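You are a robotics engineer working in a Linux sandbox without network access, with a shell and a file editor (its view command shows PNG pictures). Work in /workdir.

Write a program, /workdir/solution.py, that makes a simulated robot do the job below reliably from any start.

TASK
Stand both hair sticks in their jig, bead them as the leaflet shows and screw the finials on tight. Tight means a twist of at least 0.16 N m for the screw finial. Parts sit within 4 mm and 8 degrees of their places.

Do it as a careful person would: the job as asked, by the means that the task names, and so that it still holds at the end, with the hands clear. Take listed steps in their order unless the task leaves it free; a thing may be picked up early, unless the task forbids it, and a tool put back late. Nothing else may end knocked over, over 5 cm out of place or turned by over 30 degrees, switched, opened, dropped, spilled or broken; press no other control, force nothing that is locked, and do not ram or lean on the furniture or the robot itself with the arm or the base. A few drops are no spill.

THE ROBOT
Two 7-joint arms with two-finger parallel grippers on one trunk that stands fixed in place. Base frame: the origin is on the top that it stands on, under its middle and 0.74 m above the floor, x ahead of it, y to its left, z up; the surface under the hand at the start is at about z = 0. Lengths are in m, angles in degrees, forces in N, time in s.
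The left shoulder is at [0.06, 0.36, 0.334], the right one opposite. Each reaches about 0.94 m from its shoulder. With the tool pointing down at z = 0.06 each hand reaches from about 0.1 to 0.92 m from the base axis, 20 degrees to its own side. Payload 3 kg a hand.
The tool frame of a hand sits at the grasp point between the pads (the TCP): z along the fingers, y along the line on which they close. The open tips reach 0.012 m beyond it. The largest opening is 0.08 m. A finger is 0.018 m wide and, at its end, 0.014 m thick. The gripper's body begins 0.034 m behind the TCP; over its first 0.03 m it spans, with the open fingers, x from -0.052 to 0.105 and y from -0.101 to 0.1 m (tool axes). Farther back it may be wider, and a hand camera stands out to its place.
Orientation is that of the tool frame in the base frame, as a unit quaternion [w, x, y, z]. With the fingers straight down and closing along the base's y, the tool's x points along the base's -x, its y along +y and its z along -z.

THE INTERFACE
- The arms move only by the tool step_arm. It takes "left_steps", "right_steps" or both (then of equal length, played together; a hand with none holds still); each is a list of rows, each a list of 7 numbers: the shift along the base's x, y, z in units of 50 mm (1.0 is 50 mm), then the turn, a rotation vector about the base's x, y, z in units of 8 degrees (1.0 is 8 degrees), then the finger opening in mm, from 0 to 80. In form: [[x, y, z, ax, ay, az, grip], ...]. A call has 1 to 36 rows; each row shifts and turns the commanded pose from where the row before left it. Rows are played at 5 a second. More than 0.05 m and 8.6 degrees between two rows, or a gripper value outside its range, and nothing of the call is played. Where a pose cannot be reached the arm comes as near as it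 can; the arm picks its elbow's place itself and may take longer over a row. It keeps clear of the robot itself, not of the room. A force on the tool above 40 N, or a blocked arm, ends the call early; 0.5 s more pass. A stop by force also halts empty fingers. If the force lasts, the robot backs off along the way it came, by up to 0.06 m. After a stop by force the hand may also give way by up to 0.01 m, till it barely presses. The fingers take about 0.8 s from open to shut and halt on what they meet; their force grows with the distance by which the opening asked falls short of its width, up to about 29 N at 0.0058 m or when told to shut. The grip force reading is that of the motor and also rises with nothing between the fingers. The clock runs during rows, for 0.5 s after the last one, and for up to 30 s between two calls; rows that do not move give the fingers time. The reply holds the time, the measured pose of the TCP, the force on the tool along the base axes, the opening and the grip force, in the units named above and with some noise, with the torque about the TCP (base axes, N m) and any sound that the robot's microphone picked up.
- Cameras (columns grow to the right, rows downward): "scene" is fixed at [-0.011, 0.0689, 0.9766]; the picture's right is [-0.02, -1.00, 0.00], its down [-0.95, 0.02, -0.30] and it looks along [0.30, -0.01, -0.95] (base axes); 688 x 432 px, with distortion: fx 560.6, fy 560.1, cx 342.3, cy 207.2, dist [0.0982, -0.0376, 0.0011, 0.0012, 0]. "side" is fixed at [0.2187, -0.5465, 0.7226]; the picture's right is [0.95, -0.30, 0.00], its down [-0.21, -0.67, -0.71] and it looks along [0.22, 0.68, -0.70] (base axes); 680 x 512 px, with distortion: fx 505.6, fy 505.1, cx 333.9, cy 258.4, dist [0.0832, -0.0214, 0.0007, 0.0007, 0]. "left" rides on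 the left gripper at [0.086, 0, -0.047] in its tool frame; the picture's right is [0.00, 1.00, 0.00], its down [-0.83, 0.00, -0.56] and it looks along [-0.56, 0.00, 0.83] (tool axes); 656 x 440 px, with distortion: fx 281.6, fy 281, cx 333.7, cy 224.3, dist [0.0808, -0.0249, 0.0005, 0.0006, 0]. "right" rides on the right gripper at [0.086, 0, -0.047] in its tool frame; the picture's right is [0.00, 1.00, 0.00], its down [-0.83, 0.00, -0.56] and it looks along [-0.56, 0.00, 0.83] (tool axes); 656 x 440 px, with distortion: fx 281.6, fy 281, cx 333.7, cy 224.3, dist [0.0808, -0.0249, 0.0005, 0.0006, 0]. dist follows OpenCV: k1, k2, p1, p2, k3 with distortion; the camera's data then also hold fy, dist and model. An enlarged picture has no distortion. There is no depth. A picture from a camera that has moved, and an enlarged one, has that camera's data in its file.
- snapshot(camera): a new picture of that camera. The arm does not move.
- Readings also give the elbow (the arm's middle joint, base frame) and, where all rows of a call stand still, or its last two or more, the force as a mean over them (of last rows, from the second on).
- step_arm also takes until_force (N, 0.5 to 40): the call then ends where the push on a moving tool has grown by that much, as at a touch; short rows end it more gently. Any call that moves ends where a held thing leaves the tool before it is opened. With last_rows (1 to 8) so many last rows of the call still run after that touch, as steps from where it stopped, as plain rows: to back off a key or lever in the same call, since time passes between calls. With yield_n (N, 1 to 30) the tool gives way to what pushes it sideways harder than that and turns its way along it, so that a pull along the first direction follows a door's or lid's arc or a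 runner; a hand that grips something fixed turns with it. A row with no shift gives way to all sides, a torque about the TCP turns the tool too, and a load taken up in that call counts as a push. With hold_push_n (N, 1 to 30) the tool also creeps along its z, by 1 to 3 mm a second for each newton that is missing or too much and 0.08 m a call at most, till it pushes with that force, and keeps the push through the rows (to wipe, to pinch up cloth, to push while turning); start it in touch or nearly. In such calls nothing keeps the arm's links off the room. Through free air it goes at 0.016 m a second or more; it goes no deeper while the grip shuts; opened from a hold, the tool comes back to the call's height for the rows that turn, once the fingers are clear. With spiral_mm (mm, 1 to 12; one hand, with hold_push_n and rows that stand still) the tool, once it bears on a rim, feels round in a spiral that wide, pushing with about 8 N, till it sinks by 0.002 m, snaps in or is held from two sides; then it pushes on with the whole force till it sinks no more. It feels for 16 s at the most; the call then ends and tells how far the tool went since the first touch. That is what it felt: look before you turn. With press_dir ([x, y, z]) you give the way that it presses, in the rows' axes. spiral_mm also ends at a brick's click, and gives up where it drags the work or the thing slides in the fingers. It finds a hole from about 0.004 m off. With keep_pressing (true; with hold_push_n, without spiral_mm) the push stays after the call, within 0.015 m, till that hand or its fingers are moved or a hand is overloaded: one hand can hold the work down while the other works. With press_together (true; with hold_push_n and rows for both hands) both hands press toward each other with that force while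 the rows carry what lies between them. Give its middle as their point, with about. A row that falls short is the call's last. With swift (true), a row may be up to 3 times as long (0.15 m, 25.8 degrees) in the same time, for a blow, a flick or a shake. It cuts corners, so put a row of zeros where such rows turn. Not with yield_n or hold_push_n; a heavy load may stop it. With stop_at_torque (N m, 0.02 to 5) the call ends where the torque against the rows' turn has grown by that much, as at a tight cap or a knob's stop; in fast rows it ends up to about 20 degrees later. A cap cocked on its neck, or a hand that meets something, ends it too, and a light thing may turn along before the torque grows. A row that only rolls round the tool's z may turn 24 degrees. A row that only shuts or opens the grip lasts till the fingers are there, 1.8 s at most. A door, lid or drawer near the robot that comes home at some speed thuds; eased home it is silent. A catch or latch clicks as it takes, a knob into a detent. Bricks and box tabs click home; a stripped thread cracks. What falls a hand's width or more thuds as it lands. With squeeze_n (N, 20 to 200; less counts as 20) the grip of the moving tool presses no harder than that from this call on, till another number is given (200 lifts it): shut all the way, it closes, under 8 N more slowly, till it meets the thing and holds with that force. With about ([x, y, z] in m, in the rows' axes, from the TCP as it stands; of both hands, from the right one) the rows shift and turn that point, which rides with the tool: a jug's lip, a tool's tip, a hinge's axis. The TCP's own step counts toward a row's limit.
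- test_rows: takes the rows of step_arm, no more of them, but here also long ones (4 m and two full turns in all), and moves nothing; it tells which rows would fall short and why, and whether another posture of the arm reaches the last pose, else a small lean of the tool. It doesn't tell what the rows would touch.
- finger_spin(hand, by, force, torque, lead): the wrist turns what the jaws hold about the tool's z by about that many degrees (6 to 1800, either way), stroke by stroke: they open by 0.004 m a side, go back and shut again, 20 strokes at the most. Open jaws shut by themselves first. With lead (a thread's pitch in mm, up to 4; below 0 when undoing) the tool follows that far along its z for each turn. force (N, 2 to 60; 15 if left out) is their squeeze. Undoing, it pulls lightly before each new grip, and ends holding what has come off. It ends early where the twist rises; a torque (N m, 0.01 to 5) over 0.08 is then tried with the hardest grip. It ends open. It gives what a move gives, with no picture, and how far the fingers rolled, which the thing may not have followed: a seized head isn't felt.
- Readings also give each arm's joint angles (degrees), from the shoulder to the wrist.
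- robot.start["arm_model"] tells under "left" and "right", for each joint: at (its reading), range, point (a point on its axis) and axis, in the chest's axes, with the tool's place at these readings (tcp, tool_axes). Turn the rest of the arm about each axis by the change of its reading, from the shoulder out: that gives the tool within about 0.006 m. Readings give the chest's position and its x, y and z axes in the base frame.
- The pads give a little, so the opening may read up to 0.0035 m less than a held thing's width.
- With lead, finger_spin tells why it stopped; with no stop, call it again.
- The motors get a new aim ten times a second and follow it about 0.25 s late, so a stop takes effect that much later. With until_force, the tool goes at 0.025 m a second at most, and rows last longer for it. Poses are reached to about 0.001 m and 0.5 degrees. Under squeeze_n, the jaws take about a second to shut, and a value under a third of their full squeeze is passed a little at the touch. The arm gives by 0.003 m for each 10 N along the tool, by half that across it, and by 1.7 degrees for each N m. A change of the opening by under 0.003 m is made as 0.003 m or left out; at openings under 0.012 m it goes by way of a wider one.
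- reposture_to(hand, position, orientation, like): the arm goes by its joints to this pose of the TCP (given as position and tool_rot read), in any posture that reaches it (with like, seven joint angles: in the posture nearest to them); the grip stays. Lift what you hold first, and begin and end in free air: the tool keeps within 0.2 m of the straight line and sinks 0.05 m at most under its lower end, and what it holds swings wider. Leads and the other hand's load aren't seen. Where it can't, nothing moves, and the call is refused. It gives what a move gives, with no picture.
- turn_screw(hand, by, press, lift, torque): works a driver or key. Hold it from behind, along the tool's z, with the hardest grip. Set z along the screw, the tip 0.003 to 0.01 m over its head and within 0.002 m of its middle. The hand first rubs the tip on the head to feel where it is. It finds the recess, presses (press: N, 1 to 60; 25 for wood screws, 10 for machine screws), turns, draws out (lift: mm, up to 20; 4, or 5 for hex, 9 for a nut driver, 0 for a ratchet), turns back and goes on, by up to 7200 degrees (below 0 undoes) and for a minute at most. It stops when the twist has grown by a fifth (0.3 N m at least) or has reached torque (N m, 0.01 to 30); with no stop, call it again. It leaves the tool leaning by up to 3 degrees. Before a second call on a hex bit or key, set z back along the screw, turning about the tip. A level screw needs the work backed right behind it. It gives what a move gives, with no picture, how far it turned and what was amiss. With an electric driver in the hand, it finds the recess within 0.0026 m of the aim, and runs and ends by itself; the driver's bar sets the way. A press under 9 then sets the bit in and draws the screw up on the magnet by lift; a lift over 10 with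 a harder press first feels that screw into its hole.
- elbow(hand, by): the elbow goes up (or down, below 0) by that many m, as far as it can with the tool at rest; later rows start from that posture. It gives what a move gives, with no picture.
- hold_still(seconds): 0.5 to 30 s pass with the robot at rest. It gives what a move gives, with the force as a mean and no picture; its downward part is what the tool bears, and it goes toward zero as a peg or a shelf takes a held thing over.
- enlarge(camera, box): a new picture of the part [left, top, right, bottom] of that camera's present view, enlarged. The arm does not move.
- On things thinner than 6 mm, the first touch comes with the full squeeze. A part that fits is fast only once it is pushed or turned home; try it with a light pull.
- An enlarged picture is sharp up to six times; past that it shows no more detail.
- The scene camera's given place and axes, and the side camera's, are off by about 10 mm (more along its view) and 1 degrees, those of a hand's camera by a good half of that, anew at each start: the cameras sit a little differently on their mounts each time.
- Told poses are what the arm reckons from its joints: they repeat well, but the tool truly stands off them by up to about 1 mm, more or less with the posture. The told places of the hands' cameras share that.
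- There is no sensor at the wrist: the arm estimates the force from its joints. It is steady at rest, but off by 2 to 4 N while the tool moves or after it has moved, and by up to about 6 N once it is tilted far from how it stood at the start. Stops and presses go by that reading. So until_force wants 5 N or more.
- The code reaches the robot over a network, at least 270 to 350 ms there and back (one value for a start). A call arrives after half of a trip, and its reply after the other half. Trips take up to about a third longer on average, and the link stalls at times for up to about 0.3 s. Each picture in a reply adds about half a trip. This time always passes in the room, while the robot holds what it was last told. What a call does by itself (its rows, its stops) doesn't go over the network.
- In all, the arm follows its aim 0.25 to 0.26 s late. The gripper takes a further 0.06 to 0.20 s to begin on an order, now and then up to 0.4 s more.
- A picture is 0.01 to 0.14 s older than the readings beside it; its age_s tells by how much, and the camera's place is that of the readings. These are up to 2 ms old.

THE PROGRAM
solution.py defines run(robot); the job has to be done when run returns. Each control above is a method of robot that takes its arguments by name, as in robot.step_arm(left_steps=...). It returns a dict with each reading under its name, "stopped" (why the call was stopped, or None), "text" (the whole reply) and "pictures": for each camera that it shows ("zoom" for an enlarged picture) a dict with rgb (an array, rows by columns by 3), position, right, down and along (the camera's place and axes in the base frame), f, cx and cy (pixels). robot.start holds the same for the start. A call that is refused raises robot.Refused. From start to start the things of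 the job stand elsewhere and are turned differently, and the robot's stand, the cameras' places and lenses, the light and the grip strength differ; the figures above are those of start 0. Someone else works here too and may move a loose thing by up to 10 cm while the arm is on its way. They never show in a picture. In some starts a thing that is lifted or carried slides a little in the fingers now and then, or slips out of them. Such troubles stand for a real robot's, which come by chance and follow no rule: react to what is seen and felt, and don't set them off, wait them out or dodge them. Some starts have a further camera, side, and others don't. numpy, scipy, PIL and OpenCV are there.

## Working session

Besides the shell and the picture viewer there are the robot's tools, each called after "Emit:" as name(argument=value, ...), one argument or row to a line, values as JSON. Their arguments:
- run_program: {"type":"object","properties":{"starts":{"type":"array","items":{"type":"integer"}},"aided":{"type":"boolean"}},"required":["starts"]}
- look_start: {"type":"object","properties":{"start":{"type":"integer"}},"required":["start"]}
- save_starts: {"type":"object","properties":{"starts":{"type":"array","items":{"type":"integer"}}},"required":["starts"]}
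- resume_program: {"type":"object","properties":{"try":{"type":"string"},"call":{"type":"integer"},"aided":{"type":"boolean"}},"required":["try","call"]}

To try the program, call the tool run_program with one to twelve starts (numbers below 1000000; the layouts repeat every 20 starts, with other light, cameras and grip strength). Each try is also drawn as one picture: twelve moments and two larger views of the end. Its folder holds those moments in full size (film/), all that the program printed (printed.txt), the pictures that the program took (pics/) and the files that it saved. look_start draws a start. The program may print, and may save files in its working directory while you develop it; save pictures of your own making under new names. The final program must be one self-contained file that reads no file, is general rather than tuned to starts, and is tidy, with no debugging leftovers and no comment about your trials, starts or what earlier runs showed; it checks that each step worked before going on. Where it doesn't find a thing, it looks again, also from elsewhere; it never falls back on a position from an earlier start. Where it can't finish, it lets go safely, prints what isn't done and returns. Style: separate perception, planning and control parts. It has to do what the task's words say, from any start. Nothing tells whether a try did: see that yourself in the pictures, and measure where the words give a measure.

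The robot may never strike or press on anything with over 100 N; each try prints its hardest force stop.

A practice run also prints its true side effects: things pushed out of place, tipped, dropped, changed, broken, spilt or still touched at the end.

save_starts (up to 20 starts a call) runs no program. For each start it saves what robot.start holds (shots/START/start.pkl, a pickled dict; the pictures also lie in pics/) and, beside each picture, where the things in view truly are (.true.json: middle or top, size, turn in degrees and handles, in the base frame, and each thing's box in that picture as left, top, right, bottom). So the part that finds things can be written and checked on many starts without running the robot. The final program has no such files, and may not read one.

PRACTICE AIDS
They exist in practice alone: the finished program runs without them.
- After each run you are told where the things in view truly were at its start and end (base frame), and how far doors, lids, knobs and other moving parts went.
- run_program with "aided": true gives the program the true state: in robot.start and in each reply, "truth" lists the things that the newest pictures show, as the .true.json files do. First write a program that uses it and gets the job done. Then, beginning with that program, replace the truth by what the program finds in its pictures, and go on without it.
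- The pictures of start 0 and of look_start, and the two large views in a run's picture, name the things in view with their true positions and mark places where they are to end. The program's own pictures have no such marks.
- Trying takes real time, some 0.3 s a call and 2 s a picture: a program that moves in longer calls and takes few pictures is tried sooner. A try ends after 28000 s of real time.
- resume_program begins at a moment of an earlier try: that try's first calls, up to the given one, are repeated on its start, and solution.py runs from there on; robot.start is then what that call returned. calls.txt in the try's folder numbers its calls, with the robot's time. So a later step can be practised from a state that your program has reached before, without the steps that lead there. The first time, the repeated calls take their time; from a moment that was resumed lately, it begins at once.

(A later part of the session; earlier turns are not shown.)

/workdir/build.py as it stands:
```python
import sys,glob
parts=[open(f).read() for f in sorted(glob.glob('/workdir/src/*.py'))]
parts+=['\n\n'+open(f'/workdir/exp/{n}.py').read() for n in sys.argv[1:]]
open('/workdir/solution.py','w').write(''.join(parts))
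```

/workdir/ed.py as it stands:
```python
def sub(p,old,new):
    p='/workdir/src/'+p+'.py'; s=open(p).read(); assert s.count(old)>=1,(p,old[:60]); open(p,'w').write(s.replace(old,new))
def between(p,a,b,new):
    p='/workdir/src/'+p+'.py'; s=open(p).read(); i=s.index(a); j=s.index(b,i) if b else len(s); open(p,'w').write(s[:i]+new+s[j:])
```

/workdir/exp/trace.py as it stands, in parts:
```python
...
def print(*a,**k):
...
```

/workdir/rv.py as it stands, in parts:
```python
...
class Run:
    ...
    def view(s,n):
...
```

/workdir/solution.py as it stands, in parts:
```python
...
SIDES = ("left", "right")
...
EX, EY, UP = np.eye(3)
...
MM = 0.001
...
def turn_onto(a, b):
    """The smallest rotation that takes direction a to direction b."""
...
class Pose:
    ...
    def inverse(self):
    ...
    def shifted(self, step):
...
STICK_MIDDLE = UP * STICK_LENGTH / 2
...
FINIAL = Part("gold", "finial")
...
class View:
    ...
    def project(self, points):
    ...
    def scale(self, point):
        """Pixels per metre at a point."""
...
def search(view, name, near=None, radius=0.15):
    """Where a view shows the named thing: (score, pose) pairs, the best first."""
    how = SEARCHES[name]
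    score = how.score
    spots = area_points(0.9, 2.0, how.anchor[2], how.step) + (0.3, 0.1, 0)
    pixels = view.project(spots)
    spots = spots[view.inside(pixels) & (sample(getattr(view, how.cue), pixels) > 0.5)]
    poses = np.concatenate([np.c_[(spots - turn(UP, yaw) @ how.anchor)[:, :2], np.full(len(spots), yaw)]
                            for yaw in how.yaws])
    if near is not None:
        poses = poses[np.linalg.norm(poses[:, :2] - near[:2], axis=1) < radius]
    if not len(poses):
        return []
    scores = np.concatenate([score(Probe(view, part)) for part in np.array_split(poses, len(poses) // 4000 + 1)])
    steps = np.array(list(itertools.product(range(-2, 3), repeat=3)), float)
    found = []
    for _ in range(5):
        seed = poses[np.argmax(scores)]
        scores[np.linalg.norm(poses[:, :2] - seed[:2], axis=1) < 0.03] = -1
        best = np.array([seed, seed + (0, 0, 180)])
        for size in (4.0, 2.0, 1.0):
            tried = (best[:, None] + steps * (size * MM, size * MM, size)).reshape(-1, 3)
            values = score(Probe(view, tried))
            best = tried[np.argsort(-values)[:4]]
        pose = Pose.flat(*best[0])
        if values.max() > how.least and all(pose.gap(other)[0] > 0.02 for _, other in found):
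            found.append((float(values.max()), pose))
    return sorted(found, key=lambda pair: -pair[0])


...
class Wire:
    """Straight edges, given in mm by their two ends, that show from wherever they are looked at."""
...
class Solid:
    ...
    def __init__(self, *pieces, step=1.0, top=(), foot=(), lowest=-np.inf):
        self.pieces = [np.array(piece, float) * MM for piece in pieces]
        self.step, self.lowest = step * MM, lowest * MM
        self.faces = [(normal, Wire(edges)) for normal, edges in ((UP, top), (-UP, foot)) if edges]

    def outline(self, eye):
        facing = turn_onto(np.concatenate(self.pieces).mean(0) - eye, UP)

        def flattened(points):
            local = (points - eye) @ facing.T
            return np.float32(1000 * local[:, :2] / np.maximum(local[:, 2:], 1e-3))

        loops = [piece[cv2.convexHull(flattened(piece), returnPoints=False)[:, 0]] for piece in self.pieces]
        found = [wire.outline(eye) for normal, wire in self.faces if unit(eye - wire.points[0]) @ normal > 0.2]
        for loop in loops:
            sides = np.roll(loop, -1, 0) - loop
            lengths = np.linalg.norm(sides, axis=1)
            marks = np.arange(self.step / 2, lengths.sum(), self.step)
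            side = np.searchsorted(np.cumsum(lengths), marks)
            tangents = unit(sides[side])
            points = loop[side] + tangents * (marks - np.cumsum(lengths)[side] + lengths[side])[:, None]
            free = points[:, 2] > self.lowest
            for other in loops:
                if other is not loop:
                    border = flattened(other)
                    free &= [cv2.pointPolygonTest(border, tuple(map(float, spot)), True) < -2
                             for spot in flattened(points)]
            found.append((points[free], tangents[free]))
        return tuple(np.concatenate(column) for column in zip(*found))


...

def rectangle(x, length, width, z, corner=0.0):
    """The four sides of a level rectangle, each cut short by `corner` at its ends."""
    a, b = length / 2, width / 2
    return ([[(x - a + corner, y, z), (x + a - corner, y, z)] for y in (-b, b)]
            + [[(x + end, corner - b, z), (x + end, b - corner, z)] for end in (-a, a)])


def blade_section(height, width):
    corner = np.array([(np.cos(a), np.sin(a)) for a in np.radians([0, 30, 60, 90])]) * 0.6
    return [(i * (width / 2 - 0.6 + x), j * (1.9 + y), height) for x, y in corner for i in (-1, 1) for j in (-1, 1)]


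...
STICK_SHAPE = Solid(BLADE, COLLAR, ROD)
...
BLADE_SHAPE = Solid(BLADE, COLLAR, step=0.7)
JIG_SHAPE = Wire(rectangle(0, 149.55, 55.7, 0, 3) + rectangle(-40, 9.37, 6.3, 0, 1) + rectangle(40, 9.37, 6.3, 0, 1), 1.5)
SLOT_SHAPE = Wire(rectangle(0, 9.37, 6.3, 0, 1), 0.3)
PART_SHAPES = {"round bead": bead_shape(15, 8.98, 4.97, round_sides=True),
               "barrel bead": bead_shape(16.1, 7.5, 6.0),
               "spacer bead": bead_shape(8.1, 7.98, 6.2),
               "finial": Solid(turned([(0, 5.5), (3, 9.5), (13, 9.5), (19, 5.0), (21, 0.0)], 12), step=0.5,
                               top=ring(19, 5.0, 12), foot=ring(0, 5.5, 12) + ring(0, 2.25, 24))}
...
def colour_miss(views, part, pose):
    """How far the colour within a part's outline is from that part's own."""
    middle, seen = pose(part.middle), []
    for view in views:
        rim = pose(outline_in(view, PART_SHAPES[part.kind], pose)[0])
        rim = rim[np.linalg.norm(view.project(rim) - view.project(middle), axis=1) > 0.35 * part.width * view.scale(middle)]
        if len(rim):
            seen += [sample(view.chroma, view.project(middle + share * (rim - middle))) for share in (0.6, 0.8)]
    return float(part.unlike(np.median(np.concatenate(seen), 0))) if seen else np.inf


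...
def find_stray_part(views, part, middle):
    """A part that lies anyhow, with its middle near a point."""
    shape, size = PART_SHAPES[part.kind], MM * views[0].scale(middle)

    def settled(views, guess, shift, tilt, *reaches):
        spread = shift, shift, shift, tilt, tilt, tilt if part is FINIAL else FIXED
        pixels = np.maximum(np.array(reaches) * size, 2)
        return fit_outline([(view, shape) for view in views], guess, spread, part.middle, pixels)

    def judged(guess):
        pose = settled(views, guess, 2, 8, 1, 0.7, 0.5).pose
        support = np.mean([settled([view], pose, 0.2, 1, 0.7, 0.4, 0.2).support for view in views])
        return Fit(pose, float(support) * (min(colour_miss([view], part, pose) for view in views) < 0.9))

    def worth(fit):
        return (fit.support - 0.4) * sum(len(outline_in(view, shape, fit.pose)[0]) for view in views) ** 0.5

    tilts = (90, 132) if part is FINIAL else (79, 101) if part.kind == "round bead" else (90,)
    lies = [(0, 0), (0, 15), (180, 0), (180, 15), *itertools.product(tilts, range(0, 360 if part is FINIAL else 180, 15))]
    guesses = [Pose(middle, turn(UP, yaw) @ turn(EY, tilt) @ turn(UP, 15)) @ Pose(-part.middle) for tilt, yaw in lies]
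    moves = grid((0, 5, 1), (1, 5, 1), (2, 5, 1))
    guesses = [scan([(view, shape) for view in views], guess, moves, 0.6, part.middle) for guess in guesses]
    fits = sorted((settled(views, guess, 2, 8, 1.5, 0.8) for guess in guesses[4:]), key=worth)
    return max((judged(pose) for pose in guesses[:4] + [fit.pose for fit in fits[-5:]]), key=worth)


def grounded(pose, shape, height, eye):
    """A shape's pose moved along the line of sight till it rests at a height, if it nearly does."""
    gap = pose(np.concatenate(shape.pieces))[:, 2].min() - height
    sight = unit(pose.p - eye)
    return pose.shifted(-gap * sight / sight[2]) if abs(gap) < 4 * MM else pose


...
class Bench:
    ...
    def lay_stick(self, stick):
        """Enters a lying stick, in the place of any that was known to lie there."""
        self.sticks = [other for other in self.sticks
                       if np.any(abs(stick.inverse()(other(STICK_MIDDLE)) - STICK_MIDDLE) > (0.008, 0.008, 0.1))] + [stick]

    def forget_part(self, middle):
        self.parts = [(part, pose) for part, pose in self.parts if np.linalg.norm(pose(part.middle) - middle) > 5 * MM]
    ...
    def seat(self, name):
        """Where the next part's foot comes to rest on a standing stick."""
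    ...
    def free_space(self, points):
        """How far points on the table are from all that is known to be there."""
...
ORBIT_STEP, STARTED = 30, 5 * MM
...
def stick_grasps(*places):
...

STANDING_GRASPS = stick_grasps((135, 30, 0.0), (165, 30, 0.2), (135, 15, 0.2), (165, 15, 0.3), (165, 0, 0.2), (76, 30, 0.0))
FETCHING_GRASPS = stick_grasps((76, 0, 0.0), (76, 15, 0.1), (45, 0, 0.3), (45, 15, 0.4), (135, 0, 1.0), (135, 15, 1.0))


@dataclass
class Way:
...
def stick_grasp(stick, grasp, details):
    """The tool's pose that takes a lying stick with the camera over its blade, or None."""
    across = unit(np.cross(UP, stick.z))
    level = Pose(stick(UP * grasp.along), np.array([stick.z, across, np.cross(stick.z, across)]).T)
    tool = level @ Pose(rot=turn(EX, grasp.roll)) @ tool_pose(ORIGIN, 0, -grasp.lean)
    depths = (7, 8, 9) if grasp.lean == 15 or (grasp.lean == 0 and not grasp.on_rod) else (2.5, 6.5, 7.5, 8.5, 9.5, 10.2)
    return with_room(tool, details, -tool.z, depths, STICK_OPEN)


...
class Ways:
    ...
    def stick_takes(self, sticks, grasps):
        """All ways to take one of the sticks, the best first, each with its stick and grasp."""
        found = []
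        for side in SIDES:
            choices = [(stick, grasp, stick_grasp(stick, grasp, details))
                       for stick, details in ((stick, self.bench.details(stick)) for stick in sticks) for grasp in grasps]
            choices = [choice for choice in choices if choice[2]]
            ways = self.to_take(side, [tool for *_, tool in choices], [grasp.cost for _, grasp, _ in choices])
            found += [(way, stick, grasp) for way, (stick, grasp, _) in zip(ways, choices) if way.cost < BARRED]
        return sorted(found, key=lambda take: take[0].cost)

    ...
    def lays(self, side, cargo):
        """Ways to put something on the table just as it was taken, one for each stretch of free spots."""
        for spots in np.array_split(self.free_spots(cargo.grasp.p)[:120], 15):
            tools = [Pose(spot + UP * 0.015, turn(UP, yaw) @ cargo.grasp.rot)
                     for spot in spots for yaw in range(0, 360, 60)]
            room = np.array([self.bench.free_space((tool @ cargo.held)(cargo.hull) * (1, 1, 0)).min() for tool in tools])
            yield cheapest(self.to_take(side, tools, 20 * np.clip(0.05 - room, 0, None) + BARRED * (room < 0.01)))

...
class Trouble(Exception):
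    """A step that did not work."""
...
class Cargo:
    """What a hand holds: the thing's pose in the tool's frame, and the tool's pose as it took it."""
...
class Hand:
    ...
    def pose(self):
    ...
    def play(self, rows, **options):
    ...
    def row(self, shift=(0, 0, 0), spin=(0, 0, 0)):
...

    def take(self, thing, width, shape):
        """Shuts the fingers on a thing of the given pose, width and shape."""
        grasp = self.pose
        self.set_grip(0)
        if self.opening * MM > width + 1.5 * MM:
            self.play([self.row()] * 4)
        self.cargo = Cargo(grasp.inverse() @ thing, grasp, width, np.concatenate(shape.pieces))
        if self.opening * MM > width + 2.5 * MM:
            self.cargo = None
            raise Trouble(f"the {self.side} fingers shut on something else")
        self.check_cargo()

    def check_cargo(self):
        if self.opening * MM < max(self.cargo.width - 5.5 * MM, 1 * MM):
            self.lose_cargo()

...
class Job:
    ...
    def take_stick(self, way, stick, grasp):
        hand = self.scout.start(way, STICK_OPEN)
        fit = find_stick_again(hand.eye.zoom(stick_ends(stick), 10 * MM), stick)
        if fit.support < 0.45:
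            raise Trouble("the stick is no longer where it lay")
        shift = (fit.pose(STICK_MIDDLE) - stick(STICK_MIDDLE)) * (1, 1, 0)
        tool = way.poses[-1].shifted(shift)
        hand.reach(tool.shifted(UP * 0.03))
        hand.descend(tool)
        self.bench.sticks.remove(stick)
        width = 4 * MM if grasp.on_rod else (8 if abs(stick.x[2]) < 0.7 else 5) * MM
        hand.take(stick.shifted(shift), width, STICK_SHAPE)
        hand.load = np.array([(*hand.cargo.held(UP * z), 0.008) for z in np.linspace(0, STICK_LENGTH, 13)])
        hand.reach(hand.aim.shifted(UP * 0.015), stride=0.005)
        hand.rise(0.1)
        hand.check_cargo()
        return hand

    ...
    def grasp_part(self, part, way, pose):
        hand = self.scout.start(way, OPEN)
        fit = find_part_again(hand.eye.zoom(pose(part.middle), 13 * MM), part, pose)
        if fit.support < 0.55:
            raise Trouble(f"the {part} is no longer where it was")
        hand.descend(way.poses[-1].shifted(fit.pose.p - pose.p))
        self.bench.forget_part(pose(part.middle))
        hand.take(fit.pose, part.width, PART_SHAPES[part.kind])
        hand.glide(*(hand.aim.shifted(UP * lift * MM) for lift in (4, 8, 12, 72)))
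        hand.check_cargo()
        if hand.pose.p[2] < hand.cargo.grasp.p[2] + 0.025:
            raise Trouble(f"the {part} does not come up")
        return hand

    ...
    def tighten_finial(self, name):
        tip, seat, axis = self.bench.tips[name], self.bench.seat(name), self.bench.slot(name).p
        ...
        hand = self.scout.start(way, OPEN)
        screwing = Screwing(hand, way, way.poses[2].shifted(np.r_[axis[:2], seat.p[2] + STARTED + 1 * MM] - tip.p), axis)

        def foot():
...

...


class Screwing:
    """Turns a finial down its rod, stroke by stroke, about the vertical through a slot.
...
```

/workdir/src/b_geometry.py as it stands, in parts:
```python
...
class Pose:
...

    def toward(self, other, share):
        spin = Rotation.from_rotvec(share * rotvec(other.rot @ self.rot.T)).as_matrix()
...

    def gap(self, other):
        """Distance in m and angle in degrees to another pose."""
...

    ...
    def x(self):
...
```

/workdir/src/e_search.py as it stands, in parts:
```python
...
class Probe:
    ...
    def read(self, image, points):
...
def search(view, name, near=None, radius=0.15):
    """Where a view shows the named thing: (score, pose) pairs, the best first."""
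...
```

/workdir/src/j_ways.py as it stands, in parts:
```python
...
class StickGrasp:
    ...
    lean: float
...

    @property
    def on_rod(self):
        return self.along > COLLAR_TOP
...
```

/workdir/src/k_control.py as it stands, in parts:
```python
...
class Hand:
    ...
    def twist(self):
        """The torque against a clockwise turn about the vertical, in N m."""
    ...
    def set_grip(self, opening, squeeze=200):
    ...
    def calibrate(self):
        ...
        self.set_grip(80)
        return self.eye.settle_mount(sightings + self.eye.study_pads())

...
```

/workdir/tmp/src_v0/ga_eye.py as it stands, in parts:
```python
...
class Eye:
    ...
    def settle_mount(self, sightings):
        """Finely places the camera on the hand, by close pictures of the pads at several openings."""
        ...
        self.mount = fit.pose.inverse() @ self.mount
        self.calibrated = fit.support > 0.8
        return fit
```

```bash
cd /workdir && grep -m3 'let_go' runs/028_start80/trace.txt; python3 - <<'E'
import re,glob
for d in sorted(glob.glob('runs/02[678]_*')):
    try: L=open(d+'/trace.txt').read().split('\n')
    except: continue
    cur=None; out=[]; full=0
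    for l in L:
        if '=====' in l:
            cur={'tw':[],'gf':[]} if 'screw the' in l else None
            if cur is not None: out.append(cur)
        if cur is None: continue
        m=re.search(r'\] let_go +(-?[\d.]+)',l)
        if m: cur['tw'].append(float(m[1]))
        m=re.search(r'drive/set_grip.* gf ([\d.]+)',l)
        if m: cur['gf'].append(float(m[1]))
    if out: print(d[5:].ljust(13),' | '.join('gf %.0f n %d firm %d top %s'%(max(c['gf'] or [0]),len(c['tw']),sum(t>0.075 for t in c['tw']),sorted(c['tw'])[::-1][:4]) for c in out))
    if d.endswith(('028_start80','028_start101')): print([c['tw'][-26:] for c in out])
E
```

```text
[342  551.9]  . l step let_go/set_grip (284.9 40.5 199.7) g29.9 F [1.1, 0.5, 1.1] Mz -0.08 gf 0.1
[342  551.9] let_go  0.010 0.0s
[346  563.7]  . l step let_go/set_grip (284.9 40.3 199.4) g29.7 F [1.0, 0.2, 0.1] Mz -0.1 gf 0.2
026_start61   gf 32 n 34 firm 8 top [0.27, 0.19, 0.18, 0.17] | gf 32 n 16 firm 6 top [0.24, 0.22, 0.21, 0.14]
026_start62   gf 32 n 13 firm 3 top [0.22, 0.21, 0.2, 0.07] | gf 34 n 12 firm 3 top [0.23, 0.22, 0.2, 0.06]
026_start64   gf 31 n 17 firm 5 top [0.19, 0.19, 0.11, 0.1] | gf 31 n 37 firm 10 top [0.21, 0.17, 0.14, 0.13]
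026_start65   gf 37 n 11 firm 2 top [0.32, 0.3, 0.02, 0.02] | gf 36 n 12 firm 3 top [0.25, 0.22, 0.13, 0.03]
026_start66   gf 33 n 41 firm 9 top [0.22, 0.21, 0.18, 0.17] | gf 32 n 21 firm 2 top [0.35, 0.12, 0.04, 0.02]
026_start70   gf 32 n 16 firm 5 top [0.25, 0.17, 0.17, 0.14] | gf 31 n 11 firm 2 top [0.24, 0.23, 0.04, 0.02]
026_start73   gf 33 n 16 firm 5 top [0.22, 0.22, 0.16, 0.12] | gf 35 n 23 firm 5 top [0.21, 0.12, 0.12, 0.1]
026_start76   gf 30 n 14 firm 5 top [0.25, 0.21, 0.19, 0.16] | gf 31 n 32 firm 6 top [0.22, 0.19, 0.17, 0.15]
026_start77   gf 35 n 14 firm 5 top [0.22, 0.21, 0.17, 0.11] | gf 34 n 11 firm 2 top [0.28, 0.23, 0.03, 0.03]
027_start80   gf 28 n 21 firm 12 top [0.2, 0.18, 0.18, 0.17] | gf 27 n 14 firm 5 top [0.23, 0.19, 0.15, 0.12]
027_start83   gf 33 n 14 firm 4 top [0.35, 0.34, 0.1, 0.09]
027_start86   gf 32 n 28 firm 2 top [0.2, 0.19, 0.07, 0.06] | gf 32 n 23 firm 4 top [0.21, 0.21, 0.14, 0.13]
027_start92   gf 30 n 32 firm 9 top [0.32, 0.21, 0.16, 0.15] | gf 31 n 27 firm 6 top [0.37, 0.21, 0.16, 0.16]
027_start94   gf 31 n 14 firm 5 top [0.25, 0.2, 0.15, 0.12] | gf 30 n 16 firm 6 top [0.35, 0.19, 0.16, 0.1]
027_start95   gf 31 n 18 firm 7 top [0.25, 0.24, 0.15, 0.14]
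027_start98   gf 31 n 13 firm 3 top [0.29, 0.22, 0.13, 0.05] | gf 30 n 13 firm 3 top [0.38, 0.21, 0.16, 0.03]
027_start99   gf 31 n 16 firm 5 top [0.23, 0.22, 0.11, 0.11] | gf 31 n 18 firm 7 top [0.22, 0.21, 0.18, 0.17]
028_start101  gf 26 n 20 firm 11 top [0.19, 0.19, 0.18, 0.17] | gf 26 n 17 firm 7 top [0.23, 0.2, 0.18, 0.15]
[[0.02, 0.02, 0.01, 0.02, -0.01, 0.01, 0.01, 0.02, 0.09, 0.1, 0.18, 0.09, 0.14, 0.19, 0.12, 0.17, 0.08, 0.14, 0.19, 0.0], [0.0, 0.02, 0.01, -0.01, 0.08, 0.02, 0.0, 0.1, -0.08, 0.01, 0.01, 0.2, 0.15, 0.09, 0.18, 0.23, 0.0]]
028_start104  gf 27 n 22 firm 10 top [0.23, 0.21, 0.18, 0.17] | gf 26 n 15 firm 6 top [0.22, 0.2, 0.18, 0.13]
028_start106  gf 30 n 31 firm 4 top [0.23, 0.22, 0.17, 0.13] | gf 31 n 23 firm 4 top [0.28, 0.21, 0.18, 0.15]
028_start110  gf 34 n 14 firm 5 top [0.28, 0.21, 0.13, 0.1] | gf 33 n 11 firm 2 top [0.26, 0.23, 0.05, 0.02]
028_start80   gf 28 n 23 firm 14 top [0.19, 0.18, 0.16, 0.16] | gf 27 n 16 firm 6 top [0.22, 0.21, 0.11, 0.1]
[[0.01, 0.01, 0.04, 0.03, 0.01, 0.02, 0.01, 0.01, 0.09, 0.08, 0.1, 0.14, 0.11, 0.18, 0.08, 0.16, 0.08, 0.15, 0.15, 0.09, 0.19, 0.16, 0.0], [0.0, 0.01, 0.03, 0.03, 0.04, -0.04, 0.01, 0.08, 0.08, 0.03, 0.06, 0.1, 0.11, 0.22, 0.21, -0.17]]
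028_start83   gf 33 n 11 firm 2 top [0.27, 0.24, 0.04, 0.03] | gf 34 n 25 firm 10 top [0.21, 0.19, 0.19, 0.18]
028_start87   gf 34 n 20 firm 10 top [0.22, 0.2, 0.18, 0.16] | gf 33 n 13 firm 3 top [0.27, 0.27, 0.17, 0.05]
028_start88   gf 33 n 12 firm 3 top [0.25, 0.23, 0.09, 0.04] | gf 34 n 13 firm 4 top [0.23, 0.21, 0.17, 0.14]
028_start89   gf 33 n 12 firm 3 top [0.25, 0.22, 0.18, 0.06] | gf 33 n 16 firm 7 top [0.27, 0.24, 0.18, 0.14]
028_start91   gf 30 n 16 firm 6 top [0.24, 0.23, 0.18, 0.12] | gf 31 n 13 firm 4 top [0.22, 0.19, 0.16, 0.1]
028_start92   gf 30 n 30 firm 4 top [0.23, 0.2, 0.16, 0.16] | gf 31 n 24 firm 6 top [0.27, 0.23, 0.21, 0.14]
```

```bash
cd /workdir && python3 - <<'E'
exec(open('ed.py').read())
# hull of a solid
sub('g_shapes',"""        self.step, self.lowest = step * MM, lowest * MM
""","""        self.hull = np.concatenate(self.pieces)
        self.step, self.lowest = step * MM, lowest * MM
""")
sub('g_shapes',"turn_onto(np.concatenate(self.pieces).mean(0) - eye, UP)","turn_onto(self.hull.mean(0) - eye, UP)")
sub('gb_find',"pose(np.concatenate(shape.pieces))[:, 2]","pose(shape.hull)[:, 2]")
between('k_control','    def take(self','    def check_cargo','''    def take(self, thing, shape, least, most):
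        """Shuts the fingers on a thing of the given pose and shape, which is within the given widths between them."""
        grasp = self.pose
        self.set_grip(0)
        if self.opening * MM > most + 1.5 * MM:
            self.play([self.row()] * 4)
        if self.opening * MM > most + 2.5 * MM:
            raise Trouble(f"the {self.side} fingers shut on something else")
        self.cargo = Cargo(grasp.inverse() @ thing, grasp, least, shape.hull)
        self.check_cargo()

''')
sub('m_job',"hand.take(stick.shifted(shift), width, STICK_SHAPE)","hand.take(stick.shifted(shift), STICK_SHAPE, width, width)")
sub('m_job',"""        hand.take(fit.pose, part.width, PART_SHAPES[part.kind])
""","""        shape = PART_SHAPES[part.kind]
        hand.take(fit.pose, shape, part.width, max(part.width, np.ptp(fit.pose(shape.hull) @ hand.pose.y)))
""")
# long lines
sub('g_shapes',"""JIG_SHAPE = Wire(rectangle(0, 149.55, 55.7, 0, 3) + rectangle(-40, 9.37, 6.3, 0, 1) + rectangle(40, 9.37, 6.3, 0, 1), 1.5)
SLOT_SHAPE = Wire(rectangle(0, 9.37, 6.3, 0, 1), 0.3)""","""JIG_SHAPE = Wire(rectangle(0, 149.55, 55.7, 3) + rectangle(-40, 9.37, 6.3, 1) + rectangle(40, 9.37, 6.3, 1), 1.5)
SLOT_SHAPE = Wire(rectangle(0, 9.37, 6.3, 1), 0.3)""")
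between('g_shapes','def rectangle(','def blade_section','''def rectangle(x, length, width, corner):
    """The four sides of a level rectangle round a point of the x axis, each cut short by `corner` at its ends."""
    a, b = length / 2, width / 2
    return ([[(x - a + corner, y, 0), (x + a - corner, y, 0)] for y in (-b, b)]
            + [[(x + end, corner - b, 0), (x + end, b - corner, 0)] for end in (-a, a)])


''')
sub('gb_find',"""        rim = rim[np.linalg.norm(view.project(rim) - view.project(middle), axis=1) > 0.35 * part.width * view.scale(middle)]
""","""        radii = np.linalg.norm(view.project(rim) - view.project(middle), axis=1) / view.scale(middle)
        rim = rim[radii > 0.35 * part.width]
""")
sub('gb_find',"""    lies = [(0, 0), (0, 15), (180, 0), (180, 15), *itertools.product(tilts, range(0, 360 if part is FINIAL else 180, 15))]
""","""    yaws = range(0, 360 if part is FINIAL else 180, 15)
    lies = [*itertools.product((0, 180), (0, 15)), *itertools.product(tilts, yaws)]
""")
sub('ib_bench',"""        self.sticks = [other for other in self.sticks
                       if np.any(abs(stick.inverse()(other(STICK_MIDDLE)) - STICK_MIDDLE) > (0.008, 0.008, 0.1))] + [stick]
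""","""        self.sticks = [other for other in self.sticks
                       if np.any(abs(stick.inverse()(other(STICK_MIDDLE)) - STICK_MIDDLE) > (0.008, 0.008, 0.1))]
        self.sticks.append(stick)
""")
sub('j_ways',"""STANDING_GRASPS = stick_grasps((135, 30, 0.0), (165, 30, 0.2), (135, 15, 0.2), (165, 15, 0.3), (165, 0, 0.2), (76, 30, 0.0))
FETCHING_GRASPS = stick_grasps((76, 0, 0.0), (76, 15, 0.1), (45, 0, 0.3), (45, 15, 0.4), (135, 0, 1.0), (135, 15, 1.0))
""","""STANDING_GRASPS = stick_grasps((135, 30, 0.0), (165, 30, 0.2), (135, 15, 0.2),
                               (165, 15, 0.3), (165, 0, 0.2), (76, 30, 0.0))
FETCHING_GRASPS = stick_grasps((76, 0, 0.0), (76, 15, 0.1), (45, 0, 0.3),
                               (45, 15, 0.4), (135, 0, 1.0), (135, 15, 1.0))
""")
sub('j_ways',"""    depths = (7, 8, 9) if grasp.lean == 15 or (grasp.lean == 0 and not grasp.on_rod) else (2.5, 6.5, 7.5, 8.5, 9.5, 10.2)
""","""    by_tips = grasp.lean == 15 or (grasp.lean == 0 and not grasp.on_rod)
    depths = (7, 8, 9) if by_tips else (2.5, 6.5, 7.5, 8.5, 9.5, 10.2)
""")
sub('j_ways',"""        found = []
        for side in SIDES:
            choices = [(stick, grasp, stick_grasp(stick, grasp, details))
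                       for stick, details in ((stick, self.bench.details(stick)) for stick in sticks) for grasp in grasps]
            choices = [choice for choice in choices if choice[2]]
""","""        choices = [(stick, grasp, stick_grasp(stick, grasp, details))
                   for stick, details in zip(sticks, map(self.bench.details, sticks)) for grasp in grasps]
        choices, found = [choice for choice in choices if choice[2]], []
        for side in SIDES:
""")
sub('j_ways',"""            room = np.array([self.bench.free_space((tool @ cargo.held)(cargo.hull) * (1, 1, 0)).min() for tool in tools])
""","""            prints = [(tool @ cargo.held)(cargo.hull) * (1, 1, 0) for tool in tools]
            room = np.array([self.bench.free_space(points).min() for points in prints])
""".replace('prints','footprints'))
sub('m_job',"""        screwing = Screwing(hand, way, way.poses[2].shifted(np.r_[axis[:2], seat.p[2] + STARTED + 1 * MM] - tip.p), axis)
""","""        start = way.poses[2].shifted(np.r_[axis[:2], seat.p[2] + STARTED + 1 * MM] - tip.p)
        screwing = Screwing(hand, way, start, axis)
""")
E
python3 build.py; awk 'length>120{print FILENAME": "FNR": "length}' solution.py
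python3 - <<'E'
import ast,re,collections
src=open('/workdir/solution.py').read(); t=ast.parse(src)
uses=collections.Counter()
for n in ast.walk(t):
    if isinstance(n,ast.Name) and isinstance(n.ctx,ast.Load): uses[n.id]+=1
    if isinstance(n,ast.Attribute) and isinstance(n.ctx,ast.Load): uses[n.attr]+=1
defs=set()
for n in ast.walk(t):
    if isinstance(n,(ast.FunctionDef,ast.ClassDef)): defs.add(n.name)
    if isinstance(n,ast.Name) and isinstance(n.ctx,ast.Store): defs.add(n.id)
    if isinstance(n,ast.Attribute) and isinstance(n.ctx,ast.Store): defs.add(n.attr)
    if isinstance(n,ast.alias): defs.add(n.asname or n.name)
print([d for d in defs if not uses[d] and not d.startswith('_')])
for f in ast.walk(t):
    if isinstance(f,ast.FunctionDef):
        used={n.id for n in ast.walk(f) if isinstance(n,ast.Name) and isinstance(n.ctx,ast.Load)}
        un=[a.arg for a in f.args.args if a.arg not in used and a.arg!='self']+[n.id for n in ast.walk(f) if isinstance(n,ast.Name) and isinstance(n.ctx,ast.Store) and n.id not in used and n.id!='_']
        if un: print(f.name,un)
print(re.findall(r'.*\.twist\b.*',src))
E
```

```text
['toward', 'run', 'thin']
outline ['eye']
['        twist = self.hand.twist', '        return twist - self.hand.twist']
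```

```bash
cd /workdir && python3 - <<'E'
exec(open('ed.py').read())
between('b_geometry','    def toward(','    def gap(','')
between('b_geometry','    @property\n    def twist(','    @property\n    def x(','')
sub('ga_eye',"        self.calibrated = fit.support > 0.8\n        return fit\n","        self.calibrated = fit.support > 0.8\n")
sub('k_control',"        return self.eye.settle_mount(","        self.eye.settle_mount(")
E
python3 build.py trace e9 && python3 -c "import solution" && rm -f trace.txt
```

```text
(no output)
```

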